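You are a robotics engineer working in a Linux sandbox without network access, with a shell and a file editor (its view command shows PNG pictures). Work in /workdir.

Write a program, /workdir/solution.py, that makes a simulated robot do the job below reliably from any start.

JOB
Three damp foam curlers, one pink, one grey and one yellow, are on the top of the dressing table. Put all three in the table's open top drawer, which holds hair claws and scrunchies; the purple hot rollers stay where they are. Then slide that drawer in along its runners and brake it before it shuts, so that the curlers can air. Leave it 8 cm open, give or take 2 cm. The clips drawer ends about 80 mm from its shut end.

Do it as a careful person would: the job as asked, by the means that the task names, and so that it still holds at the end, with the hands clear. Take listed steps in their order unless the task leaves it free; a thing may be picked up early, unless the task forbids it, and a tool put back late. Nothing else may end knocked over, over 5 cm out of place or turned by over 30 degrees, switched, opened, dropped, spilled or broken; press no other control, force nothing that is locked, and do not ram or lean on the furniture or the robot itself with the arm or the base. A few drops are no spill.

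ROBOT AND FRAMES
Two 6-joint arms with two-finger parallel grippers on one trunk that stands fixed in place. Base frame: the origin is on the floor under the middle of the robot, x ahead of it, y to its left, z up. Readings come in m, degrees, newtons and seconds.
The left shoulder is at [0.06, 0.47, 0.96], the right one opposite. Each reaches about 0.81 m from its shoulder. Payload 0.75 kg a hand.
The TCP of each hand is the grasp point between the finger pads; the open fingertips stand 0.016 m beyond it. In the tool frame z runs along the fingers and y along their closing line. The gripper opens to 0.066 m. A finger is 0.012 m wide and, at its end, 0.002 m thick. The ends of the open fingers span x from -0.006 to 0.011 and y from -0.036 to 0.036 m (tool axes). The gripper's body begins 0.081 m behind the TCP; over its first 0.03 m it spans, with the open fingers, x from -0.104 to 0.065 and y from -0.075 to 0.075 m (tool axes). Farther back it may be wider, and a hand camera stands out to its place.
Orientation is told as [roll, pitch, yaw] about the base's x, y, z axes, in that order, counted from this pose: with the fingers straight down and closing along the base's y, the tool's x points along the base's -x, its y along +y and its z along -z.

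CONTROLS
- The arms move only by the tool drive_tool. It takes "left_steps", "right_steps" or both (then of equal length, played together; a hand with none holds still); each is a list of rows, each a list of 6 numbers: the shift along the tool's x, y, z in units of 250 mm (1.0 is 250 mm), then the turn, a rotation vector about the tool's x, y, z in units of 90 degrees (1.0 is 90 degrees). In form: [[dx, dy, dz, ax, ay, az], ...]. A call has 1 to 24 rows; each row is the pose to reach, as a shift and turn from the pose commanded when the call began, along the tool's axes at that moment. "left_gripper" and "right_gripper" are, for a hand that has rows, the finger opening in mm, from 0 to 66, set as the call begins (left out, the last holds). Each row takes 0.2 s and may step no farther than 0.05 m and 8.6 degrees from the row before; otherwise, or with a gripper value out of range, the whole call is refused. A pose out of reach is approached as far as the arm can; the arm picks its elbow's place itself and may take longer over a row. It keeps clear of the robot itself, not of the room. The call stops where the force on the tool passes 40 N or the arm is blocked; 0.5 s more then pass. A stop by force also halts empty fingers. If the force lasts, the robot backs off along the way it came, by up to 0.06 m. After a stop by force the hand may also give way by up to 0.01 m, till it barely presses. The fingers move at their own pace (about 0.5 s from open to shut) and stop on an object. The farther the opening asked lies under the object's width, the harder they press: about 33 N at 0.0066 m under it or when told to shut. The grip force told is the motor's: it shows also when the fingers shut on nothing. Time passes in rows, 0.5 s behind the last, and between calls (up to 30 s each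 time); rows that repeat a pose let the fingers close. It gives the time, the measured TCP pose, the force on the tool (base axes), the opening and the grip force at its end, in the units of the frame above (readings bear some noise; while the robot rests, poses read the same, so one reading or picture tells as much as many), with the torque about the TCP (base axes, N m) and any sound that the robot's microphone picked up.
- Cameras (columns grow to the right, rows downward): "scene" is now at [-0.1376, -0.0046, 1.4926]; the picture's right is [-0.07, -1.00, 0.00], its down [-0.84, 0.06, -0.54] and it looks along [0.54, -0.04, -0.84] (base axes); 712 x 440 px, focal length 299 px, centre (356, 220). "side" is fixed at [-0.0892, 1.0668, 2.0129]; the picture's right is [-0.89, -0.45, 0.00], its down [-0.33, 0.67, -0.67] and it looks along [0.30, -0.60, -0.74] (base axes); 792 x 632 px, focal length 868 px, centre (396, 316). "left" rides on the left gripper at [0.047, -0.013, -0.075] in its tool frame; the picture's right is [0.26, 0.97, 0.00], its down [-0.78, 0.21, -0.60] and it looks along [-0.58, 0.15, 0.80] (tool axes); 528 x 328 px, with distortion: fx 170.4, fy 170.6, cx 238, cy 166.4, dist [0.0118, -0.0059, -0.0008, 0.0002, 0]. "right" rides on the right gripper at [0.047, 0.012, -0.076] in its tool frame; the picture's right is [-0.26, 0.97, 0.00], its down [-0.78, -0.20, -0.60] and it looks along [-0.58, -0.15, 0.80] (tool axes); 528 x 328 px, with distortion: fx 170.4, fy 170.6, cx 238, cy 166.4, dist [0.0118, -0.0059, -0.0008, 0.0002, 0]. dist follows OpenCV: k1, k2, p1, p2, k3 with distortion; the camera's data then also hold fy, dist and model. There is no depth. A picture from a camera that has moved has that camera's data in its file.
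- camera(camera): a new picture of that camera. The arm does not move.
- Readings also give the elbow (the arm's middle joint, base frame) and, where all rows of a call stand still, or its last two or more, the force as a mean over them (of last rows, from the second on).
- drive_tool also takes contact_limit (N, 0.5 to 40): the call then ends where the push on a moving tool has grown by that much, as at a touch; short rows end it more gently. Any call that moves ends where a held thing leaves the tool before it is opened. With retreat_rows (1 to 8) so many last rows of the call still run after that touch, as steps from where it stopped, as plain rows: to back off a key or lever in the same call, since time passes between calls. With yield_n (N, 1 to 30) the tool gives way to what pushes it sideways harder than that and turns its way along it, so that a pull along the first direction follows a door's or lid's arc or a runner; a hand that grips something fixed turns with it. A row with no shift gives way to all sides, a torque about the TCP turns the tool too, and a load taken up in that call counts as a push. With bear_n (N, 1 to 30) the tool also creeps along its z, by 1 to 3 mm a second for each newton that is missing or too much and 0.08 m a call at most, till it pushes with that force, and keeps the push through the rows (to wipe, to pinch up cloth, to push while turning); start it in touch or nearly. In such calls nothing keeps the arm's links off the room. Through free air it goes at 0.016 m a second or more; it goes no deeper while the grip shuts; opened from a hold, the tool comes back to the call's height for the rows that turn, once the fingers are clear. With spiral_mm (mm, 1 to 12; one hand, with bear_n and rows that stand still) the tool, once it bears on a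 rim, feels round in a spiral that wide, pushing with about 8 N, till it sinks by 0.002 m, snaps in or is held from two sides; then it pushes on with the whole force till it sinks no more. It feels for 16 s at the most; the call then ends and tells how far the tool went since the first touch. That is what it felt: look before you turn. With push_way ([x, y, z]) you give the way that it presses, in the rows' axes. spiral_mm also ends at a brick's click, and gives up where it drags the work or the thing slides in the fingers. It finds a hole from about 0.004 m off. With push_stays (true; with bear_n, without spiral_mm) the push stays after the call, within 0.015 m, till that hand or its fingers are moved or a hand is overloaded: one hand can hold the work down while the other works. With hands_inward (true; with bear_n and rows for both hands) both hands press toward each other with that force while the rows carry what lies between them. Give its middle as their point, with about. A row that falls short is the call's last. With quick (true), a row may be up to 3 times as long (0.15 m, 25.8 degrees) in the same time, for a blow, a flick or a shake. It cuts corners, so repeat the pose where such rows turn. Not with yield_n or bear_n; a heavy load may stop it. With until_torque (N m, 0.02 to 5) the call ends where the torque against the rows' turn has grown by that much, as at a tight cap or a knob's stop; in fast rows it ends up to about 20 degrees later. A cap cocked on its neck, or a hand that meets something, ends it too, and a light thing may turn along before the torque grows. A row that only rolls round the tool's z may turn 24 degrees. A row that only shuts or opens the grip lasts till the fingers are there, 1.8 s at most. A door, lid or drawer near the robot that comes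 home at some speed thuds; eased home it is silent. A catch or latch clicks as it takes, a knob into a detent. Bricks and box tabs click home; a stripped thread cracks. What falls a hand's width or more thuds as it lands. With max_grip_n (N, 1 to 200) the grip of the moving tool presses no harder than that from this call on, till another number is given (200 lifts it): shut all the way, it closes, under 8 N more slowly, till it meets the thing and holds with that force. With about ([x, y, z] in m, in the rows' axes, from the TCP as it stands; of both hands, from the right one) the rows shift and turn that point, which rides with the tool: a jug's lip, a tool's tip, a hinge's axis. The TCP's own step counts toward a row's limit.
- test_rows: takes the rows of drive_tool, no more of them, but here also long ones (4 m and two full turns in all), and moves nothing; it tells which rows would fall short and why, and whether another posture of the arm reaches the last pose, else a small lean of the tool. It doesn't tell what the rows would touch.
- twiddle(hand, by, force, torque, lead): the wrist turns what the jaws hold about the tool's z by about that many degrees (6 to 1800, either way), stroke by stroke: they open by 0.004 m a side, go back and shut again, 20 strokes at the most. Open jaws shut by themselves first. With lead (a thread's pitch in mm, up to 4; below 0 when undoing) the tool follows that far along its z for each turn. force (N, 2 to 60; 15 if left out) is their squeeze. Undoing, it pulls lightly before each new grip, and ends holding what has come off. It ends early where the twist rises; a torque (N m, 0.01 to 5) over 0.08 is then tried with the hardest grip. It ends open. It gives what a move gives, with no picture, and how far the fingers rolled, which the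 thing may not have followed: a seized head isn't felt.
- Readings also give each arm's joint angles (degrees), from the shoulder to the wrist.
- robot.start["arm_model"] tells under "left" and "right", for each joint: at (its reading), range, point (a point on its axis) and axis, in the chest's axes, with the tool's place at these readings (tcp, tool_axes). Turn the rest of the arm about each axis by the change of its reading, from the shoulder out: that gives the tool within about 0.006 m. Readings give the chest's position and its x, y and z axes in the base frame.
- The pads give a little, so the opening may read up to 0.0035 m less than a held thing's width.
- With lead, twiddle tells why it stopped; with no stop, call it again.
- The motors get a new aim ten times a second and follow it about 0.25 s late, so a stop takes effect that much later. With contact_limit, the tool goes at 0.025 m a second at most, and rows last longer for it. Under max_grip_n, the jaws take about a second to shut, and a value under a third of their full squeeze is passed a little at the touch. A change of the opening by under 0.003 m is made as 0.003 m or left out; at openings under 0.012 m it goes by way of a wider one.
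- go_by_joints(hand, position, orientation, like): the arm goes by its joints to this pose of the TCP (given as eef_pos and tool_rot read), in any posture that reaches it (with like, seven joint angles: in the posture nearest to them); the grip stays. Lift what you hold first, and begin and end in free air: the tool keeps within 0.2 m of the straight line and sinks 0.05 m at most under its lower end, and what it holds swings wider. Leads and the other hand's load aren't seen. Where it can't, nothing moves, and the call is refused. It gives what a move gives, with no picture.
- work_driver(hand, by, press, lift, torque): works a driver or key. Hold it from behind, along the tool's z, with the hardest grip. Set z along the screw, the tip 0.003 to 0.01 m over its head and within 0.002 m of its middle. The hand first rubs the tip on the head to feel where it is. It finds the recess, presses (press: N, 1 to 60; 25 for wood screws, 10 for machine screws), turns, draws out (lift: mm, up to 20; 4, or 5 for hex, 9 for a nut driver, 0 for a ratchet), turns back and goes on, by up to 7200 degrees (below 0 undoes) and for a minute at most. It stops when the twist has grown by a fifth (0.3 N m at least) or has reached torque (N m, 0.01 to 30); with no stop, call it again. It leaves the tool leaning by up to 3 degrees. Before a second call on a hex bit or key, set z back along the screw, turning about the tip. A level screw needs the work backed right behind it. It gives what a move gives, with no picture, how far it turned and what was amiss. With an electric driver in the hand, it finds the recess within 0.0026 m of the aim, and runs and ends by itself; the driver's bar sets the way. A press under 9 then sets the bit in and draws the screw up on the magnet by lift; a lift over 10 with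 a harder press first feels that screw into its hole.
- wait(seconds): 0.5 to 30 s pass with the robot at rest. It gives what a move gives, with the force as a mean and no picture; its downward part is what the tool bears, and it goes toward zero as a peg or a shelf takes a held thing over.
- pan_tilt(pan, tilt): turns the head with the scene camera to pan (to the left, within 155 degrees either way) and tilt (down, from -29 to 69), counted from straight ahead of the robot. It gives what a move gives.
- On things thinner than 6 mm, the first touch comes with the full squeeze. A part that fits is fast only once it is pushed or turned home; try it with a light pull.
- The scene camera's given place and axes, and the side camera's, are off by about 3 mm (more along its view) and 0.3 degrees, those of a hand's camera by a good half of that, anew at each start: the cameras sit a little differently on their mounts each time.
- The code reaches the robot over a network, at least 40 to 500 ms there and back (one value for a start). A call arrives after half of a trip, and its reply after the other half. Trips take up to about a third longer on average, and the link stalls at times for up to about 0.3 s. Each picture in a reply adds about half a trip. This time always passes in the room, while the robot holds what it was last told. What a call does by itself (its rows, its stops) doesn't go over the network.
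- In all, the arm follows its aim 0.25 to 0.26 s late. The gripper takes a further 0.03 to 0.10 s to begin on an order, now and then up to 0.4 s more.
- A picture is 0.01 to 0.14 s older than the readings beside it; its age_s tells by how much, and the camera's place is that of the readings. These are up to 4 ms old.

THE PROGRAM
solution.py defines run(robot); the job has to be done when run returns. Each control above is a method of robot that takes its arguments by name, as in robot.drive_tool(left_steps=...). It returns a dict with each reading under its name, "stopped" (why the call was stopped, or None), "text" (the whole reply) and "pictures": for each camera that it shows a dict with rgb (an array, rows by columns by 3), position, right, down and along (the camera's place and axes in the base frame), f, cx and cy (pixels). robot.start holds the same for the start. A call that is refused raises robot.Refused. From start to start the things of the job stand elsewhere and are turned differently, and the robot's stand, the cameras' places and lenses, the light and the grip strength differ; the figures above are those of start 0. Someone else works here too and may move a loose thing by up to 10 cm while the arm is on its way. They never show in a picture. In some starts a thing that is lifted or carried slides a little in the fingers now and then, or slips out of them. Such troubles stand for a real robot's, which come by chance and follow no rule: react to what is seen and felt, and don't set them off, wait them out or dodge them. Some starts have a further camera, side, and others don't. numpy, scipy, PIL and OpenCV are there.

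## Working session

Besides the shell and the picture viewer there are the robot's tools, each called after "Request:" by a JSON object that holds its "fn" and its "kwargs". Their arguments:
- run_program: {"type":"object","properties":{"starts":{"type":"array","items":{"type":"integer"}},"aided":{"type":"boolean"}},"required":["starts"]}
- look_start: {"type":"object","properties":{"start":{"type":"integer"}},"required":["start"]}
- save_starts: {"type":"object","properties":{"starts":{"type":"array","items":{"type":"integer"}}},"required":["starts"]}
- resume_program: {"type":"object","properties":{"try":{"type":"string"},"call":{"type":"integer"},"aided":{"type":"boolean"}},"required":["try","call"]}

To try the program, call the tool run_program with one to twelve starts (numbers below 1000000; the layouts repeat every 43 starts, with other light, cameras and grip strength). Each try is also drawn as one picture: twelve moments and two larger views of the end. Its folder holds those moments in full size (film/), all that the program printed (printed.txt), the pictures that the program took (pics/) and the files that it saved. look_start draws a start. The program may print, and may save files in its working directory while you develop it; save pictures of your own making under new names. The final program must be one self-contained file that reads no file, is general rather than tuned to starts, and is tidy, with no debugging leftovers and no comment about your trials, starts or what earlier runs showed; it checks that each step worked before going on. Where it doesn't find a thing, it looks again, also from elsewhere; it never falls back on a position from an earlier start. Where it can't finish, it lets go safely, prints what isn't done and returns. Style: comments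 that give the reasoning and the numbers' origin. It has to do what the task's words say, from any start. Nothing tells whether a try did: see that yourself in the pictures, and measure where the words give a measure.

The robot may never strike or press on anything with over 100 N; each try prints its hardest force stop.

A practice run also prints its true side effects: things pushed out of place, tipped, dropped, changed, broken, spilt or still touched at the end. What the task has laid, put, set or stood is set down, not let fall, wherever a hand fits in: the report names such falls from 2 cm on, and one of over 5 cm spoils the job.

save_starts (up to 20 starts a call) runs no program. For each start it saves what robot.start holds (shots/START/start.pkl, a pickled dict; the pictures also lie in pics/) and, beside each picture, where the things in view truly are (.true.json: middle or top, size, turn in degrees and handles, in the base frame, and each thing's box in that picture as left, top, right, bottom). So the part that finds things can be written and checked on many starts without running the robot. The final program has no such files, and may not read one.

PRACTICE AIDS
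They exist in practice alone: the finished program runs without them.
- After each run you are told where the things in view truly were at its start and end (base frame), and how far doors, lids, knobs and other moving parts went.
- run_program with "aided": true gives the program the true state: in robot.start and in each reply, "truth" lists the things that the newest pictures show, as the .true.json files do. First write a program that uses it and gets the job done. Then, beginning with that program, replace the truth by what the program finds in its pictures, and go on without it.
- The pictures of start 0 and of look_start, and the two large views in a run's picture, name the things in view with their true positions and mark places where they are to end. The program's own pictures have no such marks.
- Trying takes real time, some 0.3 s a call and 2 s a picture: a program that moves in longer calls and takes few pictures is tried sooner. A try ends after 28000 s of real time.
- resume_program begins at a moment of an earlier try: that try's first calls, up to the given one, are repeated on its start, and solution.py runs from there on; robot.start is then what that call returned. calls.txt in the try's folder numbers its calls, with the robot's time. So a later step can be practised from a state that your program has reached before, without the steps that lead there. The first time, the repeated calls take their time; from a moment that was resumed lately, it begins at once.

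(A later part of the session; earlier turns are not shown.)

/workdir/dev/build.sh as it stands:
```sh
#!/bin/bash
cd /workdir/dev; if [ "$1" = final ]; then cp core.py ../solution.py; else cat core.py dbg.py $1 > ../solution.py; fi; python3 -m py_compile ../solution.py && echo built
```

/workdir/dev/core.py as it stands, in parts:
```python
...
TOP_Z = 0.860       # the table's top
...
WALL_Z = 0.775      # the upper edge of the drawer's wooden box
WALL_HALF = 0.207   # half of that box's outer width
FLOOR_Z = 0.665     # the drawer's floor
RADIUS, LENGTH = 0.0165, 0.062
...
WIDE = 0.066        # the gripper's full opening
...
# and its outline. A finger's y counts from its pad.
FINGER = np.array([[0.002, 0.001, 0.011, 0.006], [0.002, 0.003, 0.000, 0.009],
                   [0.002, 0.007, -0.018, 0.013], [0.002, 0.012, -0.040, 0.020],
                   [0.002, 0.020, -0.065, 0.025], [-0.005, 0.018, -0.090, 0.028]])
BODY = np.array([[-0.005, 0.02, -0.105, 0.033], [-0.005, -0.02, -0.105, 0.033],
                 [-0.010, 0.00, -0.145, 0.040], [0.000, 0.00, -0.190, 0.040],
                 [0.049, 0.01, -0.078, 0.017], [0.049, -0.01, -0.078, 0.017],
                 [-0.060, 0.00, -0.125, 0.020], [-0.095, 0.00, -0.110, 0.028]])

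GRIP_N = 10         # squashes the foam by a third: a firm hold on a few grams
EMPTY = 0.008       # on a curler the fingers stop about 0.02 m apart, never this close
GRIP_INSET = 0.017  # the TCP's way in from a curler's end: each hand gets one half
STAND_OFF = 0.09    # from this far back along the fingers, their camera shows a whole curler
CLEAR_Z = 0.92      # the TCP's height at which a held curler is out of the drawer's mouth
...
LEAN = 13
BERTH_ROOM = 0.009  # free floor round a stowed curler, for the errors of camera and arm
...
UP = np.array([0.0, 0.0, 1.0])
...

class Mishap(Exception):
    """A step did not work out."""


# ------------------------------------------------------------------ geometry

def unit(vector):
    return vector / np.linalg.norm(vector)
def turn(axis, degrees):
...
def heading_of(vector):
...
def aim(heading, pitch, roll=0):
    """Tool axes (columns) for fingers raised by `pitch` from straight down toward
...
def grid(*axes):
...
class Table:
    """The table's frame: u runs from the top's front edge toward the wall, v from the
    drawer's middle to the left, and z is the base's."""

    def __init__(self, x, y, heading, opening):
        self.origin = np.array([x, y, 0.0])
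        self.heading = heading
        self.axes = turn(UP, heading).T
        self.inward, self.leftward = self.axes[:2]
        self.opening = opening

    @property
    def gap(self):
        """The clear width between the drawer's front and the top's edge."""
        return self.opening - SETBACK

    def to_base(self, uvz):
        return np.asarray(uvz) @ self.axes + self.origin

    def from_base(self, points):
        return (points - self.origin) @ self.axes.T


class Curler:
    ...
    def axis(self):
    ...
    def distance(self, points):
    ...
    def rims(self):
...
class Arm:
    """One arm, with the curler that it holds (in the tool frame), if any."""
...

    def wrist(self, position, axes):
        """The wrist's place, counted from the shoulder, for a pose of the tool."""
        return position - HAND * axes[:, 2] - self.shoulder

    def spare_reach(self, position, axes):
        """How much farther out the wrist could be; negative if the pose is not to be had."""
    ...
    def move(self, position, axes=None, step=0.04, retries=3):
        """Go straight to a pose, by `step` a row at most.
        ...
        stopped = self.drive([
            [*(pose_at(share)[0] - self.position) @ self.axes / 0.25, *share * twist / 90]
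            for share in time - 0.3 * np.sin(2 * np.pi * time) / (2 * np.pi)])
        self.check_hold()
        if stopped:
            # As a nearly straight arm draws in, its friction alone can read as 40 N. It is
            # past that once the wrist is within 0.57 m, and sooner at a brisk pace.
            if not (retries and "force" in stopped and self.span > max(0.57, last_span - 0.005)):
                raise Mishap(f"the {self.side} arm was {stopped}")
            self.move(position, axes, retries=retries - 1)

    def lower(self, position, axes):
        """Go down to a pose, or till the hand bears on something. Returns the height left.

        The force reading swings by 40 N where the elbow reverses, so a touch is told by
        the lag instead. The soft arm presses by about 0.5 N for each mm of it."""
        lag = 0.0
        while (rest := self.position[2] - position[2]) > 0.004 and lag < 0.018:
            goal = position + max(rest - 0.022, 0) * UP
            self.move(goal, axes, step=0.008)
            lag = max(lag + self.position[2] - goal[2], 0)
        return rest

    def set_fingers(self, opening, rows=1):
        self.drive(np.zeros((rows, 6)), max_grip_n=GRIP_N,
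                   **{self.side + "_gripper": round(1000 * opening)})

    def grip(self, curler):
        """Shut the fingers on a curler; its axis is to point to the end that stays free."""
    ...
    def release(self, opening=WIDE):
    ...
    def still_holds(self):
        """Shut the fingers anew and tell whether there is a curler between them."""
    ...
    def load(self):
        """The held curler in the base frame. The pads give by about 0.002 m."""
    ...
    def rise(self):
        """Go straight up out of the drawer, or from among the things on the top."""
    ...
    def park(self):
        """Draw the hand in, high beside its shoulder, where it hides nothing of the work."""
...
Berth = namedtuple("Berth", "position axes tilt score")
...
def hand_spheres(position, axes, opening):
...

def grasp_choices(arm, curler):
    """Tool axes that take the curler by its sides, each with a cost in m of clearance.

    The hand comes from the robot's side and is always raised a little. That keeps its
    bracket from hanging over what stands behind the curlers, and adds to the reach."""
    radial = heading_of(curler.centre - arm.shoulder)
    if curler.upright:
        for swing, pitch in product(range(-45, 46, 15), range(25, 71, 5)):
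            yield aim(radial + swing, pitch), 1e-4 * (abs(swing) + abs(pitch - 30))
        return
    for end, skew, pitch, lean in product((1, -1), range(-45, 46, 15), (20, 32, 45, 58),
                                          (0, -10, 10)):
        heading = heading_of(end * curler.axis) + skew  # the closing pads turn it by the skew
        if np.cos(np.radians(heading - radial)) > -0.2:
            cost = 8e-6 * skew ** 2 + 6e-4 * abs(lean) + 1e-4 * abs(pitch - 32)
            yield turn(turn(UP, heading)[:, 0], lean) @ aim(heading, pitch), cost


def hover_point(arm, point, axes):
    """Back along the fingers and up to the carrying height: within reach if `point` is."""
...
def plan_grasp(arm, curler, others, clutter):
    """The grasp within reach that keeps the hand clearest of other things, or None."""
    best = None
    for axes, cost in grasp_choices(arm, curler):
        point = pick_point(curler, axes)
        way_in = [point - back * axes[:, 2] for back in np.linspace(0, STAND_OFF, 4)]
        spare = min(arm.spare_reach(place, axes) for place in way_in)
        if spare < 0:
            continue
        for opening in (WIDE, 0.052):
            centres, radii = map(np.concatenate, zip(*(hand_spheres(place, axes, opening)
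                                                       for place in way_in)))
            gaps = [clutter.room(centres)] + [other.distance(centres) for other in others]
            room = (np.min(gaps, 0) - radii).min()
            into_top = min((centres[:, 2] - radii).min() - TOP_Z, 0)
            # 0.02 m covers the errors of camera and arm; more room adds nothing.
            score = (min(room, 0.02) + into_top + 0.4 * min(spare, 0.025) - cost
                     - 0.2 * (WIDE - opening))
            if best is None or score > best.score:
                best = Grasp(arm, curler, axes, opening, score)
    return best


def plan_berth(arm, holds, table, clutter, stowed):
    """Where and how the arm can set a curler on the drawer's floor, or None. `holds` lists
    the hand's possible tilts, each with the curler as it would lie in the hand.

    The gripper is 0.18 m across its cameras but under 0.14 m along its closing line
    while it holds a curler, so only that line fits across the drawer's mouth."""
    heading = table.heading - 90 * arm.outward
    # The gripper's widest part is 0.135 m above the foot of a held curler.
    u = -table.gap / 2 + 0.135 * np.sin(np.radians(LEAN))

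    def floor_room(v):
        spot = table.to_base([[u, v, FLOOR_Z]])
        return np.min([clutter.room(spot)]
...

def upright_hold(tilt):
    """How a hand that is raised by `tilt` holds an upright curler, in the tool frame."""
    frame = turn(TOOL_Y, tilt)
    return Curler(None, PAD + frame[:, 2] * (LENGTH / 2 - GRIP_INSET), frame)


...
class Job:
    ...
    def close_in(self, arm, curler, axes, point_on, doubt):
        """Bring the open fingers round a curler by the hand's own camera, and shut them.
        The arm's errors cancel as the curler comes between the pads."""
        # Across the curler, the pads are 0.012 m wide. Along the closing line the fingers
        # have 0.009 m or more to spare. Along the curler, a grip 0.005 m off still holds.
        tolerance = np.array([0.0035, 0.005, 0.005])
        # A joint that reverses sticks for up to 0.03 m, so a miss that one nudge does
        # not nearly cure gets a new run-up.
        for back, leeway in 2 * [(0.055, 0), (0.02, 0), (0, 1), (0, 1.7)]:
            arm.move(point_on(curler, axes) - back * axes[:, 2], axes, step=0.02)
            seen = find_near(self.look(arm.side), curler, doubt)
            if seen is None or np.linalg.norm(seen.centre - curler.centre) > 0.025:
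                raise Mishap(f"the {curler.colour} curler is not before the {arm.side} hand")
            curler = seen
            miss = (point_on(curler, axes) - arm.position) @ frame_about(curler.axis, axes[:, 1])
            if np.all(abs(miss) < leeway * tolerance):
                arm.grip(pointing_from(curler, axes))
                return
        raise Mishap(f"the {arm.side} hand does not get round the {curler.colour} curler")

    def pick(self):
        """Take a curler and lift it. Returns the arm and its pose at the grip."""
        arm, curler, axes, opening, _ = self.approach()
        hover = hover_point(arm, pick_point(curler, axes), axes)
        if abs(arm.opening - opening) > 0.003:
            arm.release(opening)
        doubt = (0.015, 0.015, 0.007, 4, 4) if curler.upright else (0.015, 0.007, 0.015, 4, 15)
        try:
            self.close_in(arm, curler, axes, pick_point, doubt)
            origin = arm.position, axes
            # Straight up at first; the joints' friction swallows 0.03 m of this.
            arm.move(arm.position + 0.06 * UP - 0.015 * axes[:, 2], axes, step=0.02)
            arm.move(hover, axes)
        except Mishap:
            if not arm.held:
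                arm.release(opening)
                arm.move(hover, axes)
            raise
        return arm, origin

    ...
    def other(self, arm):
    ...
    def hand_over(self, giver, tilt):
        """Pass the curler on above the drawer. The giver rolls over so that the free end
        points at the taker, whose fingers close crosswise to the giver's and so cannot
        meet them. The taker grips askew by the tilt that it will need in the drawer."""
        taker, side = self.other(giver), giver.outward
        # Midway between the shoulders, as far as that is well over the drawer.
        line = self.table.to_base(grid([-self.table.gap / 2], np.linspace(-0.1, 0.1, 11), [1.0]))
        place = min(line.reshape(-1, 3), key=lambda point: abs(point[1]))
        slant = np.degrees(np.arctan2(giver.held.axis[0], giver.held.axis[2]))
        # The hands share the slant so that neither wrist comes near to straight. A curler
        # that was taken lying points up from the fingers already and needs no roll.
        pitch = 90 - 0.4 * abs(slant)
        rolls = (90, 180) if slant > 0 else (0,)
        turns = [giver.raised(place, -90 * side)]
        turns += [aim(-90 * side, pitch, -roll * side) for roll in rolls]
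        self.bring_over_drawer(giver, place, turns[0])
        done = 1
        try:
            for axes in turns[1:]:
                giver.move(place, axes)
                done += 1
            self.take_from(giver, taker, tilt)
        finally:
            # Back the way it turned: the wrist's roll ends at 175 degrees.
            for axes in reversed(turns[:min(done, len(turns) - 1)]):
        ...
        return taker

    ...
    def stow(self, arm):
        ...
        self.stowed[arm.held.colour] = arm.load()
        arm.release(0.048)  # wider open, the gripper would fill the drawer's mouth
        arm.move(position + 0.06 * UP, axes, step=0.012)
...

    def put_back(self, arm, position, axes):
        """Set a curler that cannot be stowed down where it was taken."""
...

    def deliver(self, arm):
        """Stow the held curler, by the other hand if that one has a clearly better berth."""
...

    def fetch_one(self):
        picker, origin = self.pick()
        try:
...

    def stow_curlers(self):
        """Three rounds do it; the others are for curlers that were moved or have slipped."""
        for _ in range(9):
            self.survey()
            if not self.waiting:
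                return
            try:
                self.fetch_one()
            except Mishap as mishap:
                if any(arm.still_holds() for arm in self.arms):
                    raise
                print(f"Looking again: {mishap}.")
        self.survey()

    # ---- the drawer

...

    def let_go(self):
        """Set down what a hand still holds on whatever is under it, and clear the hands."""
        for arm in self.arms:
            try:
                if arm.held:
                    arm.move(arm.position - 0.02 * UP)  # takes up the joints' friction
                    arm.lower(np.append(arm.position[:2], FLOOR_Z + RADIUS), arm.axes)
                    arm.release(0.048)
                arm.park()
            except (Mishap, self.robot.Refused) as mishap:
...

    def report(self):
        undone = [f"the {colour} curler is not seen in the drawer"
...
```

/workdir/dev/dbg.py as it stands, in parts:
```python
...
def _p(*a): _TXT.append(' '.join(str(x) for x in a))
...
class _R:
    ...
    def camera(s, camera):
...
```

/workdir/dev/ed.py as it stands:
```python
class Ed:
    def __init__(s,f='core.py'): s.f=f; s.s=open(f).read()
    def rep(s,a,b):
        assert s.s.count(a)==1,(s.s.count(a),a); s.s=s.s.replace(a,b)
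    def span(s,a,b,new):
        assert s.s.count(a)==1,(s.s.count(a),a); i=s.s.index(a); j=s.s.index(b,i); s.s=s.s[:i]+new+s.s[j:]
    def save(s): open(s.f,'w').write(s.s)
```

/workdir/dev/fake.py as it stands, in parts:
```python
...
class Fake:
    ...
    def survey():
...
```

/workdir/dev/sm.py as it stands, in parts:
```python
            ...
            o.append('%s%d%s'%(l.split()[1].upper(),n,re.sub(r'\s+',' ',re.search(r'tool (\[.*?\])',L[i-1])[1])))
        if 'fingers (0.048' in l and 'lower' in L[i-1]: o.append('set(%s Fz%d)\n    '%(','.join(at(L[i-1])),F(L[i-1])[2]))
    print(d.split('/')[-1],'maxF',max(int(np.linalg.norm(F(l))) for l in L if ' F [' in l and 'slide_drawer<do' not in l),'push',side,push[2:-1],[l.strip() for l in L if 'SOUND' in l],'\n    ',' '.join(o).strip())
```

View /workdir/dev/v/a.png

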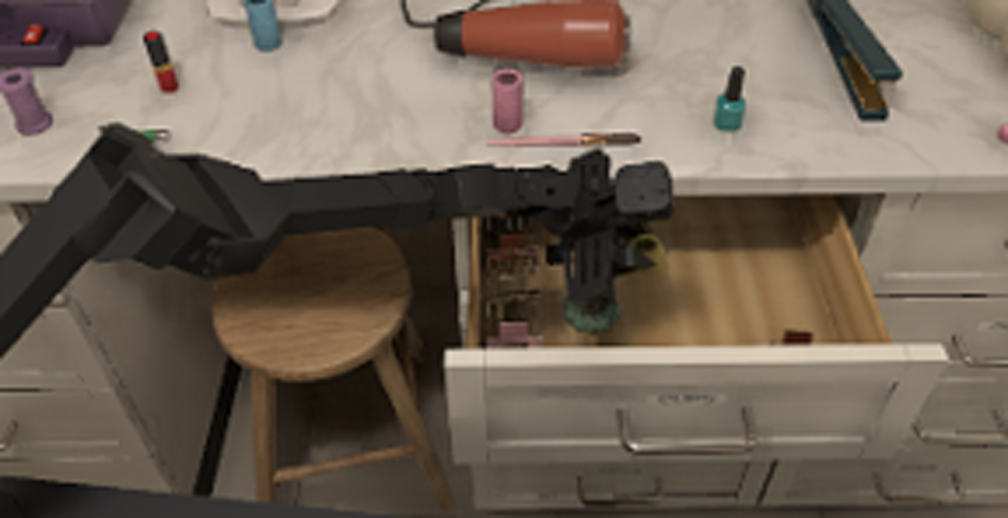

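```bash
cd /workdir/dev && python3 - <<'E'
from ed import Ed
e=Ed()
e.span('''FINGER = np.array(''','''GRIP_N = 10''','''FINGER = np.array([[0.002, 0.001, 0.011, 0.006], [0.002, 0.003, 0.000, 0.009],
                   [0.002, 0.007, -0.018, 0.013], [0.002, 0.012, -0.040, 0.020],
                   [0.002, 0.020, -0.065, 0.025]])
BODY = np.array([[-0.005, 0.05, -0.093, 0.027], [-0.005, -0.05, -0.093, 0.027],
                 [-0.005, 0.02, -0.105, 0.033], [-0.005, -0.02, -0.105, 0.033],
                 [-0.010, 0.00, -0.145, 0.040], [0.000, 0.00, -0.190, 0.040],
                 [0.049, 0.01, -0.078, 0.017], [0.049, -0.01, -0.078, 0.017],
                 [-0.060, 0.00, -0.125, 0.020], [-0.095, 0.00, -0.110, 0.028]])
RAIL = np.array([0.0, 0.0, -0.096])  # the middle of the crossbar on which the fingers run

''')
e.rep('''class Mishap(Exception):
    """A step did not work out."""
''','''class Mishap(Exception):
    """A step did not work out."""


class Stopped(Mishap):
    """The robot broke a move off."""
''')
e.rep('raise Mishap(f"the {self.side} arm was {stopped}")','raise Stopped(f"the {self.side} arm was {stopped}")')
e.span('''        lag = 0.0
        while''','''    def set_fingers''','''        lag = 0.0
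        while (rest := self.position[2] - position[2]) > 0.004 and lag < 0.018:
            goal = position + max(rest - 0.022 + lag / 1.2, 0) * UP
            try:
                self.move(goal, axes, step=0.008, retries=0)
            except Stopped:
                break
            lag = max(lag + self.position[2] - goal[2], 0)
        return self.position[2] - position[2]

''')
e.span('''    The gripper is 0.18 m across its cameras''','''def upright_hold''','''    The drawer's mouth is 0.18 m wide. The gripper is 0.17 m across its camera and bracket
    but 0.15 m along its rail, so it goes in with the rail across the mouth, midway."""
    heading = table.heading - 90 * arm.outward

    def floor_room(spot, along):
        spot = spot[None] + along * table.leftward
        return np.min([clutter.room(spot)]
                      + [other.distance(spot + RADIUS * UP) for other in stowed]) - RADIUS

    best = None
    for tilt, held in holds:
        slope = np.degrees(np.arccos(min(abs(aim(0, tilt)[2] @ held.axis), 1)))
        stands = slope < 20
        axes = turn(table.leftward, -LEAN) @ aim(heading, tilt)
        foot = axes @ (held.centre + stands * held.axis * LENGTH / 2)
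        foot[2] = (held.rims() @ axes[2]).min()
        askew = max(min(slope, 90 - slope) - 8, 0)  # from 8 degrees it settles gently
        u = -table.gap / 2 + (foot - axes @ RAIL) @ table.inward
        for v in np.arange(-0.15, 0.151, 0.005):
            spot = table.to_base([u, v, FLOOR_Z])
            position = spot - foot
            spare = min(arm.spare_reach(np.append(position[:2], z), axes)
                        for z in (position[2] - 0.01, WALL_Z, CLEAR_Z))
            centres, radii = hand_spheres(position, axes, WIDE)
            low = centres[:, 2] - radii < WALL_Z + 0.02
            outermost = (abs(table.from_base(centres[low])[:, 1]) + radii[low]).max()
            if spare < 0 or outermost > WALL_HALF - 0.03:
                continue
            room = min([floor_room(spot, along) for along in ([0] if stands else [-0.02, 0, 0.02])]
                       + [(other.distance(centres) - radii).min() for other in stowed])
            # Room counts most. Then fill the row tightly from the left, the curlers' side,
            # where the next one would find room too.
            score = (4 * min(room, BERTH_ROOM) + min(floor_room(spot, -0.045), BERTH_ROOM)
                     + 0.08 * v + 0.3 * min(spare, 0.02) - 4e-4 * askew - 1e-4 * abs(tilt))
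            if best is None or score > best.score:
                best = Berth(position, axes, tilt, score)
    return best


''')
e.rep("arm.release(0.048)  # wider open, the gripper would fill the drawer's mouth","arm.release(AJAR)")
e.rep('''EMPTY = 0.008 ''','''AJAR = 0.05         # frees a curler, or just fits round it, without sweeping its neighbours
EMPTY = 0.008 ''')
e.rep('for opening in (WIDE, 0.052):','for opening in (WIDE, AJAR):')
e.rep('have 0.009 m or more to spare','have 0.008 m or more to spare')
e.rep('''    def wrist(self, position, axes):''','''    @property
    def slant(self):
        """The angle by which the held curler's free end points below the fingers' line."""
        return np.degrees(np.arctan2(self.held.axis[0], self.held.axis[2]))

    def wrist(self, position, axes):''')
e.rep('''        slant = np.degrees(np.arctan2(giver.held.axis[0], giver.held.axis[2]))
''','')
e.rep('0.4 * abs(slant)','0.4 * abs(giver.slant)')
e.rep('if slant > 0 else','if giver.slant > 0 else')
e.span('''    def put_back(''','''    def deliver''','''    def put_back(self, arm):
        """Set a curler that cannot be stowed on the freest part of the top within reach."""
        pitch = (arm.slant + 15) % 90 - 15  # at which the curler stands, or else lies
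        choices = []
        for spot in grid(np.arange(0.06, 0.2, 0.02), np.arange(-0.25, 0.55, 0.02), [TOP_Z]).reshape(-1, 3):
            spot = self.table.to_base(spot)
            axes = aim(heading_of(spot - arm.shoulder), pitch)
            position = spot - (arm.held.rims() @ axes[2]).min() * UP
            centres, radii = hand_spheres(position, axes, AJAR)
            room = room_round(np.vstack([centres, spot]), np.append(radii, LENGTH / 2),
                              self.waiting.values(), self.top)
            choices.append((room + min(arm.spare_reach(position, axes), 0.02), position, axes))
        _, position, axes = max(choices, key=lambda choice: choice[0])
        hover = hover_point(arm, position, axes)
        arm.rise()
        arm.move(hover_point(arm, arm.position, arm.axes))
        arm.move(hover, axes)
        arm.move(position + 0.06 * UP, axes)
        arm.lower(position - 0.005 * UP, axes)
        arm.release(AJAR)
        arm.move(position + 0.06 * UP, axes, step=0.012)
        arm.move(hover, axes)

''')
e.rep('''def grasp_choices(''','''def room_round(centres, radii, curlers, clutter):
    """The least gap between some spheres and the things near them."""
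    gaps = [clutter.room(centres)] + [curler.distance(centres) for curler in curlers]
    return (np.min(gaps, 0) - radii).min()


def grasp_choices(''')
e.rep('''            gaps = [clutter.room(centres)] + [other.distance(centres) for other in others]
            room = (np.min(gaps, 0) - radii).min()
''','''            room = room_round(centres, radii, others, clutter)
''')
e.rep('''"""Take a curler and lift it. Returns the arm and its pose at the grip."""''','''"""Take a curler and lift it. Returns the arm."""''')
e.rep('''            origin = arm.position, axes
''','''            del self.waiting[curler.colour]
''')
e.rep('return arm, origin','return arm')
e.span('''    def fetch_one(self):''','''    # ---- the drawer''','''    def stow_curlers(self):
        """Three rounds do it; the others are for curlers that were moved or have slipped."""
        for _ in range(10):
            self.survey()
            if not self.waiting:
                return
            try:
                self.deliver(self.pick())
            except Mishap as mishap:
                print(f"Trying again: {mishap}.")
                self.free_hands()
        self.survey()

''')
e.rep('''    def deliver(self, arm):''','''    def free_hands(self):
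        for arm in self.arms:
            if arm.still_holds():
                self.other(arm).release()
                self.other(arm).park()
                self.put_back(arm)

    def deliver(self, arm):''')
e.span('''    def let_go(self):''','''    def report(self)''','''    def let_go(self):
        """Set down what a hand still holds and draw the hands in, as far as each step goes."""
        for step in [self.free_hands] + [arm.park for arm in self.arms]:
            try:
                step()
            except (Mishap, self.robot.Refused) as mishap:
                print(f"The hands are not clear: {mishap}.")

''')
e.save()
E
sed -i "s/'fingers (0.048' in l/'fingers (0.05,' in l/" sm.py
cat > x5.py <<'E'

# experiment: true place of the held curler just before it is let go, and after
_rel = Arm.release
def _release(s, opening=WIDE):
    j = _S['job']
    if s.held and s.position[2] < .75:
        c = s.load(); o = []
        for k in range(2):
            T = [t for t in s.robot.r.camera(camera=s.side)['truth'] if t['name'] == 'foam curler']
            if T:
                t = min(T, key=lambda t: np.linalg.norm(t['centre'] - c.centre)); o += [(t['centre'] - c.centre) @ j.table.axes.T * 1000, t['tilt']]
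            if k == 0: _rel(s, opening)
        _p('TRUE', s.side, j.table.from_base(c.centre) * 1000, *o)
    else: _rel(s, opening)
Arm.release = _release
E
./build.sh x5.py; python3 fake.py
```

```text
built
```

Request:
{"fn": "run_program", "kwargs": {"starts": [45,63,67,69,71,72,77,78], "aided": true}}

```text
start 45: the program ran to its end; ended at 343 s after 192 calls; force stops 0; side effects: none; picture: runs/016_start45/film.png
truly, at the start (base frame, m): foam curler middle [0.594, 0.16, 0.891], turned -123.0 degrees; clips drawer top [0.605, -0.078, 0.665], turned -83.0 degrees; foam curler middle [0.543, 0.366, 0.891], turned 2.0 degrees; foam curler middle [0.724, 0.394, 0.891], turned -79.0 degrees; clips drawer middle [0.537, -0.086, 0.699], slid to 0.21 (shut 0.0, open 0.385); makeup brush middle [0.583, 0.029, 0.866], turned -83.0 degrees; nail polish cap middle [0.634, -0.145, 0.902], turned -83.0 degrees; nail polish bottle middle [0.634, -0.145, 0.879], turned -83.0 degrees; scrunchie middle [0.412, -0.026, 0.675], turned -85.0 degrees; scrunchie middle [0.422, -0.127, 0.675], turned -80.0 degrees; hair claw jaw middle [0.375, 0.06, 0.68], turned to -0.0 degrees (shut 0.0, open 42.0); hair claw middle [0.393, 0.061, 0.688], turned -88.0 degrees; hair claw jaw middle [0.434, 0.066, 0.68], turned to -0.0 degrees (shut 0.0, open 42.0)
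truly, at the end (base frame, m): 
truly, parts that move: clips drawer slides from 0 (shut) to 385 (open) mm: 210 at the start, 82.3 to 210 on the way, 82.3 at the end; hair claw jaw turns from 0 (shut) to 42 (open) degrees: -0 at the start, -0 to -0 on the way, -0 at the end; hair claw jaw turns from 0 (shut) to 42 (open) degrees: -0 at the start, -0 to -0 on the way, -0 at the end; hair claw jaw turns from 0 (shut) to 42 (open) degrees: -0 at the start, -0 to -0 on the way, -0 at the end; powder compact lid turns from 0 (shut) to 125 (open) degrees: -0 at the start, -0 to -0 on the way, -0 at the end; hair dryer switch slides from 0 (shut) to 16 (open) mm: -0 at the start, -0 to -0 on the way, -0 at the end; mirror light key slides from 0 (shut) to 2 (open) mm: -0 at the start, -0 to -0 on the way, -0 at the end; battery cover turns from 0 (shut) to 100 (open) degrees: -0 at the start, -0 to -0 on the way, -0 at the end
Done: the curlers are in the drawer, 82 mm open.

start 63: the program ran to its end; ended at 292 s after 175 calls; force stops 0; side effects: none; picture: runs/016_start63/film.png
truly, at the start (base frame, m): foam curler middle [0.694, 0.236, 0.891], turned -112.0 degrees; clips drawer top [0.576, -0.11, 0.665], turned -89.0 degrees; foam curler middle [0.624, 0.301, 0.891], turned 170.0 degrees; foam curler middle [0.538, 0.228, 0.891], turned -5.0 degrees; clips drawer middle [0.508, -0.111, 0.699], slid to 0.21 (shut 0.0, open 0.385); makeup brush middle [0.565, -0.001, 0.866], turned -89.0 degrees; rechargeable battery middle [0.565, 0.44, 0.867], turned -89.0 degrees; nail polish cap middle [0.598, -0.179, 0.902], turned -89.0 degrees; nail polish bottle middle [0.598, -0.179, 0.879], turned -89.0 degrees; lipstick cap middle [0.655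, 0.442, 0.911], turned -89.0 degrees; scrunchie middle [0.389, -0.039, 0.675], turned -91.0 degrees; lipstick middle [0.655, 0.442, 0.875], turned -89.0 degrees; scrunchie middle [0.389, -0.141, 0.675], turned -85.0 degrees; hair claw jaw middle [0.361, 0.05, 0.68], turned to -0.0 degrees (shut 0.0, open 42.0); hair claw middle [0.379, 0.049, 0.688], turned -93.0 degrees; hair claw jaw middle [0.419, 0.05, 0.68], turned to -0.0 degrees (shut 0.0, open 42.0)
truly, at the end (base frame, m): foam curler middle [0.583, -0.191, 0.696], turned 100.0 degrees; foam curler middle [0.58, -0.137, 0.696], turned 174.0 degrees; foam curler middle [0.576, -0.076, 0.696], turned -71.0 degrees; clips drawer middle [0.635, -0.108, 0.699], slid to 0.0829 (shut 0.0, open 0.385); hairbrush middle [0.583, -0.579, 0.88], turned -86.0 degrees; hot roller middle [0.593, 0.571, 0.891], turned -89.0 degrees; hot roller middle [0.591, 0.641, 0.891], turned -89.0 degrees; hot roller middle [0.59, 0.711, 0.891], turned -89.0 degrees; rechargeable battery middle [0.565, 0.44, 0.867], turned -89.0 degrees
truly, parts that move: clips drawer slides from 0 (shut) to 385 (open) mm: 210 at the start, 82.9 to 210 on the way, 82.9 at the end; hair claw jaw turns from 0 (shut) to 42 (open) degrees: -0 at the start, -0 to -0 on the way, -0 at the end; hair claw jaw turns from 0 (shut) to 42 (open) degrees: -0 at the start, -0 to -0 on the way, -0 at the end; hair claw jaw turns from 0 (shut) to 42 (open) degrees: -0 at the start, -0 to -0 on the way, -0 at the end; battery cover turns from 0 (shut) to 100 (open) degrees: -0 at the start, -0 to -0 on the way, -0 at the end; mirror light key slides from 0 (shut) to 2 (open) mm: -0 at the start, -0 to -0 on the way, -0 at the end; hair claw jaw turns from 0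 (shut) to 42 (open) degrees: -0 at the start, -0 to -0 on the way, -0 at the end; hair claw jaw turns from 0 (shut) to 42 (open) degrees: -0 at the start, -0 to -0 on the way, -0 at the end
Done: the curlers are in the drawer, 82 mm open.

start 67: the program ran to its end; ended at 291 s after 191 calls; force stops 0; side effects: none; picture: runs/016_start67/film.png
truly, at the start (base frame, m): foam curler middle [0.646, 0.297, 0.891], turned 28.0 degrees; clips drawer top [0.623, -0.071, 0.665], turned -85.0 degrees; foam curler middle [0.672, 0.354, 0.891], turned -74.0 degrees; foam curler middle [0.707, 0.277, 0.891], turned 13.0 degrees; clips drawer middle [0.555, -0.077, 0.699], slid to 0.21 (shut 0.0, open 0.385); rechargeable battery middle [0.576, 0.477, 0.867], turned -85.0 degrees; makeup brush middle [0.605, 0.036, 0.866], turned -85.0 degrees; lipstick cap middle [0.666, 0.485, 0.911], turned -85.0 degrees; nail polish cap middle [0.651, -0.139, 0.902], turned -85.0 degrees; lipstick middle [0.666, 0.485, 0.875], turned -85.0 degrees; nail polish bottle middle [0.651, -0.139, 0.879], turned -85.0 degrees; scrunchie middle [0.432, -0.013, 0.675], turned -87.0 degrees; scrunchie middle [0.439, -0.115, 0.675], turned -82.0 degrees; hair claw jaw middle [0.398, 0.074, 0.68], turned to -0.0 degrees (shut 0.0, open 42.0); hair claw middle [0.416, 0.074, 0.688], turned -89.0 degrees; hot roller middle [0.595, 0.609, 0.891], turned -85.0 degrees
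truly, at the end (base frame, m): foam curler middle [0.639, -0.024, 0.696], turned -92.0 degrees; foam curler middle [0.634, -0.138, 0.696], turned 81.0 degrees; foam curler middle [0.63, -0.085, 0.696], turned -30.0 degrees; clips drawer middle [0.683, -0.066, 0.699], slid to 0.0815 (shut 0.0, open 0.385); hot roller middle [0.595, 0.609, 0.891], turned -85.0 degrees; hot roller middle [0.588, 0.679, 0.891], turned -85.0 degrees; hot roller middle [0.582, 0.749, 0.891], turned -85.0 degrees; rechargeable battery middle [0.576, 0.477, 0.867], turned -85.0 degrees
truly, parts that move: clips drawer slides from 0 (shut) to 385 (open) mm: 210 at the start, 81.5 to 210 on the way, 81.5 at the end; hair claw jaw turns from 0 (shut) to 42 (open) degrees: -0 at the start, -0 to -0 on the way, -0 at the end; battery cover turns from 0 (shut) to 100 (open) degrees: -0 at the start, -0 to -0 on the way, -0 at the end; mirror light key slides from 0 (shut) to 2 (open) mm: -0 at the start, -0 to -0 on the way, -0 at the end; makeup mirror head turns from 0 (shut) to 40 (open) degrees: 0 at the start, 0 to 0 on the way, 0 at the end; hair dryer switch slides from 0 (shut) to 16 (open) mm: -0 at the start, -0 to -0 on the way, -0 at the end; hair claw jaw turns from 0 (shut) to 42 (open) degrees: -0 at the start, -0 to -0 on the way, -0 at the end; hair claw jaw turns from 0 (shut) to 42 (open) degrees: -0 at the start, -0 to -0 on the way, -0 at the end
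Trying again: the yellow curler is not before the left hand.
Done: the curlers are in the drawer, 82 mm open.

start 69: the program ran to its end; ended at 481 s after 297 calls; force stops 0; side effects: none; picture: runs/016_start69/film.png
truly, at the start (base frame, m): foam curler middle [0.592, 0.225, 0.891], turned 155.0 degrees; clips drawer top [0.57, -0.145, 0.665], turned -93.0 degrees; foam curler middle [0.633, 0.365, 0.891], turned -95.0 degrees; foam curler middle [0.689, 0.209, 0.891], turned 4.0 degrees; clips drawer middle [0.501, -0.141, 0.699], slid to 0.21 (shut 0.0, open 0.385); makeup brush middle [0.566, -0.036, 0.866], turned -93.0 degrees; nail polish cap middle [0.587, -0.216, 0.902], turned -93.0 degrees; hot roller middle [0.641, 0.673, 0.891], turned -93.0 degrees; powder compact lid middle [0.637, 0.803, 0.875], turned to -0.0 degrees (shut 0.0, open 125.0); nail polish bottle middle [0.587, -0.216, 0.879], turned -93.0 degrees; powder compact middle [0.637, 0.803, 0.866], turned -79.0 degrees; hot roller middle [0.637, 0.603, 0.891], turned -93.0 degrees; scrunchie middle [0.388, -0.061, 0.675], turned -95.0 degrees; hot roller middle [0.634, 0.533, 0.891], turned -93.0 degrees; scrunchie middle [0.381, -0.163, 0.675], turned -89.0 degrees; hair claw middle [0.384, 0.027, 0.688], turned -97.0 degrees
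truly, at the end (base frame, m): 
truly, parts that move: clips drawer slides from 0 (shut) to 385 (open) mm: 210 at the start, 79.7 to 210 on the way, 79.7 at the end; powder compact lid turns from 0 (shut) to 125 (open) degrees: -0 at the start, -0 to -0 on the way, -0 at the end; hair claw jaw turns from 0 (shut) to 42 (open) degrees: -0 at the start, -0 to -0 on the way, -0 at the end; battery cover turns from 0 (shut) to 100 (open) degrees: -0 at the start, -0 to -0 on the way, -0 at the end; mirror light key slides from 0 (shut) to 2 (open) mm: -0 at the start, -0 to -0 on the way, -0 at the end; makeup mirror head turns from 0 (shut) to 40 (open) degrees: 0 at the start, 0 to 0 on the way, 0 at the end; hot roller switch turns from -8 (shut) to 8 (open) degrees: -8 at the start, -8 to -8 on the way, -8 at the end; hair claw jaw turns from 0 (shut) to 42 (open) degrees: -0 at the start, -0 to -0 on the way, -0 at the end
Trying again: the yellow curler is not before the right hand.
Done: the curlers are in the drawer, 78 mm open.

start 71: the program ran to its end; ended at 406 s after 216 calls; force stops 0; side effects: none; picture: runs/016_start71/film.png
truly, at the start (base frame, m): foam curler middle [0.534, 0.135, 0.891], turned -130.0 degrees; clips drawer top [0.572, -0.111, 0.665], turned -88.0 degrees; foam curler middle [0.588, 0.238, 0.891], turned -79.0 degrees; foam curler middle [0.54, 0.341, 0.891], turned 82.0 degrees; clips drawer middle [0.504, -0.114, 0.699], slid to 0.21 (shut 0.0, open 0.385); makeup brush middle [0.558, -0.003, 0.866], turned -88.0 degrees; nail polish cap middle [0.596, -0.18, 0.902], turned -88.0 degrees; nail polish bottle middle [0.596, -0.18, 0.879], turned -88.0 degrees; hair claw jaw middle [0.353,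 0.044, 0.68], turned to -0.0 degrees (shut 0.0, open 42.0); scrunchie middle [0.386, -0.147, 0.675], turned -84.0 degrees; scrunchie middle [0.383, -0.045, 0.675], turned -89.0 degrees; hair claw middle [0.371, 0.043, 0.688], turned -92.0 degrees; rechargeable battery middle [0.549, 0.438, 0.867], turned -88.0 degrees; hair claw jaw middle [0.412, 0.045, 0.68], turned to -0.0 degrees (shut 0.0, open 42.0); hair claw middle [0.43, 0.047, 0.688], turned -86.0 degrees; hair claw jaw middle [0.477, 0.048, 0.68], turned to -0.0 degrees (shut 0.0, open 42.0)
truly, at the end (base frame, m): 
truly, parts that move: clips drawer slides from 0 (shut) to 385 (open) mm: 210 at the start, 75.6 to 210 on the way, 75.6 at the end; hair claw jaw turns from 0 (shut) to 42 (open) degrees: -0 at the start, -0 to -0 on the way, -0 at the end; hair claw jaw turns from 0 (shut) to 42 (open) degrees: -0 at the start, -0 to -0 on the way, -0 at the end; hair claw jaw turns from 0 (shut) to 42 (open) degrees: -0 at the start, -0 to -0 on the way, -0 at the end; hair claw jaw turns from 0 (shut) to 42 (open) degrees: -0 at the start, -0 to -0 on the way, -0 at the end; battery cover turns from 0 (shut) to 100 (open) degrees: -0 at the start, -0 to -0 on the way, -0 at the end; mirror light key slides from 0 (shut) to 2 (open) mm: -0 at the start, -0 to -0 on the way, -0 at the end; makeup mirror head turns from 0 (shut) to 40 (open) degrees: 0 at the start, 0 to 0 on the way, 0 at the end
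Trying again: the curlers do not stay put.
Trying again: the yellow curler is not before the left hand.
Done: the curlers are in the drawer, 76 mm open.

start 72: the program ran to its end; ended at 323 s after 190 calls; force stops 0; side effects: none; picture: runs/016_start72/film.png
truly, at the start (base frame, m): foam curler middle [0.607, 0.088, 0.891], turned 154.0 degrees; clips drawer top [0.583, -0.143, 0.665], turned -96.0 degrees; foam curler middle [0.615, 0.273, 0.891], turned 169.0 degrees; foam curler middle [0.709, 0.333, 0.891], turned -13.0 degrees; clips drawer middle [0.515, -0.137, 0.699], slid to 0.21 (shut 0.0, open 0.385); nail polish cap middle [0.597, -0.215, 0.902], turned -96.0 degrees; makeup brush middle [0.585, -0.035, 0.866], turned -96.0 degrees; nail polish bottle middle [0.597, -0.215, 0.879], turned -96.0 degrees; hair claw middle [0.406, 0.038, 0.688], turned -100.0 degrees; hair claw jaw middle [0.447, 0.034, 0.68], turned to -0.0 degrees (shut 0.0, open 42.0); hair claw middle [0.465, 0.033, 0.688], turned -94.0 degrees
truly, at the end (base frame, m): foam curler middle [0.588, -0.188, 0.696], turned 159.0 degrees; foam curler middle [0.592, -0.134, 0.696], turned 162.0 degrees; foam curler middle [0.584, -0.245, 0.696], turned 21.0 degrees; clips drawer middle [0.64, -0.149, 0.699], slid to 0.0841 (shut 0.0, open 0.385); hairbrush middle [0.534, -0.611, 0.88], turned -93.0 degrees; wax warmer dial middle [0.634, -0.669, 0.904], turned to 0.0 degrees (shut 0.0, open 180.0)
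truly, parts that move: clips drawer slides from 0 (shut) to 385 (open) mm: 210 at the start, 84.1 to 210 on the way, 84.1 at the end; hair claw jaw turns from 0 (shut) to 42 (open) degrees: -0 at the start, -0 to -0 on the way, -0 at the end; wax warmer dial turns from 0 (shut) to 180 (open) degrees: 0 at the start, 0 to 0 on the way, 0 at the end; battery cover turns from 0 (shut) to 100 (open) degrees: -0 at the start, -0 to -0 on the way, -0 at the end; mirror light key slides from 0 (shut) to 2 (open) mm: -0 at the start, -0 to -0 on the way, -0 at the end; makeup mirror head turns from 0 (shut) to 40 (open) degrees: 0 at the start, 0 to 0 on the way, 0 at the end; hot roller switch turns from -8 (shut) to 8 (open) degrees: -8 at the start, -8 to -8 on the way, -8 at the end; hair claw jaw turns from 0 (shut) to 42 (open) degrees: -0 at the start, -0 to -0 on the way, -0 at the end
Done: the curlers are in the drawer, 84 mm open.

start 77: the program ran to its end; ended at 521 s after 301 calls; force stops 0; side effects: curler was dropped, not set down; picture: runs/016_start77/film.png
truly, at the start (base frame, m): foam curler middle [0.594, 0.149, 0.891], turned 171.0 degrees; clips drawer top [0.601, -0.098, 0.665], turned -90.0 degrees; foam curler middle [0.588, 0.271, 0.891], turned 173.0 degrees; foam curler middle [0.684, 0.35, 0.891], turned 92.0 degrees; clips drawer middle [0.533, -0.098, 0.699], slid to 0.21 (shut 0.0, open 0.385); makeup brush middle [0.592, 0.011, 0.866], turned -90.0 degrees; nail polish cap middle [0.622, -0.168, 0.902], turned -90.0 degrees; nail polish bottle middle [0.622, -0.168, 0.879], turned -90.0 degrees; hair claw jaw middle [0.389, 0.066, 0.68], turned to -0.0 degrees (shut 0.0, open 42.0); hair claw middle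 [0.407, 0.064, 0.688], turned -94.0 degrees; scrunchie middle [0.416, -0.024, 0.675], turned -92.0 degrees; scrunchie middle [0.414, -0.126, 0.675], turned -86.0 degrees; hair claw jaw middle [0.448, 0.065, 0.68], turned to -0.0 degrees (shut 0.0, open 42.0); hair claw middle [0.466, 0.065, 0.688], turned -88.0 degrees
truly, at the end (base frame, m): 
truly, parts that move: clips drawer slides from 0 (shut) to 385 (open) mm: 210 at the start, 210 to 210 on the way, 210 at the end; hair claw jaw turns from 0 (shut) to 42 (open) degrees: -0 at the start, -0 to -0 on the way, -0 at the end; hair claw jaw turns from 0 (shut) to 42 (open) degrees: -0 at the start, -0 to -0 on the way, -0 at the end; battery cover turns from 0 (shut) to 100 (open) degrees: -0 at the start, -0 to -0 on the way, -0 at the end; mirror light key slides from 0 (shut) to 2 (open) mm: -0 at the start, -0 to -0 on the way, -0 at the end; makeup mirror head turns from 0 (shut) to 40 (open) degrees: 0 at the start, 0 to 0 on the way, 0 at the end; hair claw jaw turns from 0 (shut) to 42 (open) degrees: -0 at the start, -0 to -0 on the way, -0 at the end; hair claw jaw turns from 0 (shut) to 42 (open) degrees: -0 at the start, -0 to -0 on the way, -0 at the end
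Trying again: the pink curler is not in the right hand.
Trying again: the pink curler is no longer where it was seen.
Trying again: no curler on the top is within reach.
Trying again: the pink curler is no longer where it was seen.
Trying again: no curler on the top is within reach.
Trying again: the pink curler is no longer where it was seen.
Trying again: the pink curler is no longer where it was seen.
Trying again: the pink curler is no longer where it was seen.
Giving up: not all curlers could be taken from the top.
Not done: the pink curler is not seen in the drawer; the drawer does not stand 8 cm open.

start 78: the program ran to its end; ended at 291 s after 169 calls; force stops 0; side effects: none; picture: runs/016_start78/film.png
truly, at the start (base frame, m): foam curler middle [0.57, 0.233, 0.891], turned 97.0 degrees; clips drawer top [0.565, -0.118, 0.665], turned -92.0 degrees; foam curler middle [0.603, 0.29, 0.891], turned 168.0 degrees; foam curler middle [0.734, 0.324, 0.891], turned 6.0 degrees; clips drawer middle [0.497, -0.116, 0.699], slid to 0.21 (shut 0.0, open 0.385); makeup brush middle [0.559, -0.009, 0.866], turned -92.0 degrees; nail polish cap middle [0.584, -0.189, 0.902], turned -92.0 degrees; nail polish bottle middle [0.584, -0.189, 0.879], turned -92.0 degrees; rechargeable battery middle [0.581, 0.432, 0.867], turned -92.0 degrees; scrunchie middle [0.377, -0.141, 0.675], turned -88.0 degrees; lipstick cap middle [0.671, 0.429, 0.911], turned -92.0 degrees; scrunchie middle [0.382, -0.039, 0.675], turned -94.0 degrees; hair claw jaw middle [0.358, 0.052, 0.68], turned to -0.0 degrees (shut 0.0, open 42.0); hair claw middle [0.376, 0.05, 0.688], turned -96.0 degrees; lipstick middle [0.671, 0.429, 0.875], turned -92.0 degrees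; hair claw jaw middle [0.394, -0.252, 0.68], turned to -0.0 degrees (shut 0.0, open 42.0)
truly, at the end (base frame, m): foam curler middle [0.578, -0.082, 0.696], turned -22.0 degrees; foam curler middle [0.579, -0.136, 0.696], turned 170.0 degrees; foam curler middle [0.578, -0.181, 0.696], turned -4.0 degrees; clips drawer middle [0.625, -0.12, 0.699], slid to 0.082 (shut 0.0, open 0.385); hairbrush middle [0.549, -0.587, 0.88], turned -89.0 degrees; hot roller middle [0.614, 0.561, 0.891], turned -92.0 degrees; hot roller middle [0.616, 0.631, 0.891], turned -92.0 degrees; hot roller middle [0.618, 0.701, 0.891], turned -92.0 degrees; rechargeable battery middle [0.581, 0.432, 0.867], turned -92.0 degrees
truly, parts that move: clips drawer slides from 0 (shut) to 385 (open) mm: 210 at the start, 82 to 210 on the way, 82 at the end; hair claw jaw turns from 0 (shut) to 42 (open) degrees: -0 at the start, -0 to -0 on the way, -0 at the end; hair claw jaw turns from 0 (shut) to 42 (open) degrees: -0 at the start, -0 to -0 on the way, -0 at the end; hair claw jaw turns from 0 (shut) to 42 (open) degrees: -0 at the start, -0 to -0 on the way, -0 at the end; battery cover turns from 0 (shut) to 100 (open) degrees: -0 at the start, -0 to -0 on the way, -0 at the end; mirror light key slides from 0 (shut) to 2 (open) mm: -0 at the start, -0 to -0 on the way, -0 at the end; hair dryer switch slides from 0 (shut) to 16 (open) mm: -0 at the start, -0 to -0 on the way, -0 at the end; makeup mirror head turns from 0 (shut) to 40 (open) degrees: 0 at the start, 0 to 0 on the way, 0 at the end
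Done: the curlers are in the drawer, 82 mm open.
```

```bash
cd /workdir/runs; grep TRUE 016*/trace.txt | sed 's,/trace.txt:TRUE,,'
```

```text
016_start45 left [-71.8  39.3 696.1] [ 6.7 -0.6  0.9] 14 [13.6 -1.5 -0.1] 1
016_start45 right [-80.6 -12.  694.6] [  5.4 -10.9   2.4] 169 [ 13.5 -10.8   1.4] 178
016_start45 right [-79.3 -65.9 695.4]
016_start63 left [-67.3  37.1 698.2] [-2.4  5.9 -1.2] 20 [-13.6  -3.9   0.8] 30
016_start63 right [-62.6 -15.  694.2] [ -2.3 -14.    2.8] 169 [  4.7 -13.2   1.8] 180
016_start63 right [-61.  -72.1 694.3]
016_start67 left [-69.5  42.1 691.7] [13.7 10.5  6.3] 14 [20.   1.9  4.3] 0
016_start67 right [-63.8  -1.3 694.4] [ -4.5 -10.3   2.6] 167 [  4.2 -14.    1.6] 180
016_start67 right [-64.2 -56.4 696.6] [-1.6 -8.5  0.4] 168 [  5.1 -12.1  -0.6] 180
016_start69 right [-62.6  27.4 696.8] [ 0.9 -2.5 -0.8] 169 [ 6.  -4.2 -0.8] 178
016_start69 right [-63.6 -20.6 697.8] [ 0.3 -1.6 -0.8] 166 [ 6.4 -4.3 -1.8] 180
016_start69 right [-66.9 -64.7 696.2]
016_start71 left [-69.3  39.6 696.9] [-11.4  -6.2   2.1] 15 [ -5.6 -12.4  -0.9] 2
016_start71 right [-63.9 -17.5 697.6] [ 1.3  5.1 -2.6] 170 [ 6.3  5.9 -1.6] 178
016_start71 right [-66.7 -62.6 696.6] [-0.8  5.3 -0.6] 168 [ 6.2  5.  -0.6] 179
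016_start72 right [-66.9  30.1 696.2] [ 4.9 -8.7  0.8] 166 [ 12.3 -13.   -0.2] 178
016_start72 right [-61.7 -24.3 695.5] [  9.5 -12.3   0.5] 178
016_start72 right [-64.4 -84.5 695.3]
016_start77 right [-78.8  37.3 697. ] [  3.1 -13.3  -0. ] 169 [11.1 -9.3 -1. ] 180
016_start77 right [-78.3 -13.1 695.1]
016_start78 left [-69.   39.9 697. ] [5.2 5.1 3. ] 16 [12.4 -1.7 -1. ] 1
016_start78 right [-65.3 -10.1 697.5] [ 4.2 -2.9 -0.5] 168 [10.3 -4.7 -1.5] 180
016_start78 right [-64.5 -54.7 695.7] [ 1.7 -4.4  1.3] 167 [ 9.7 -5.2  0.3] 178
```

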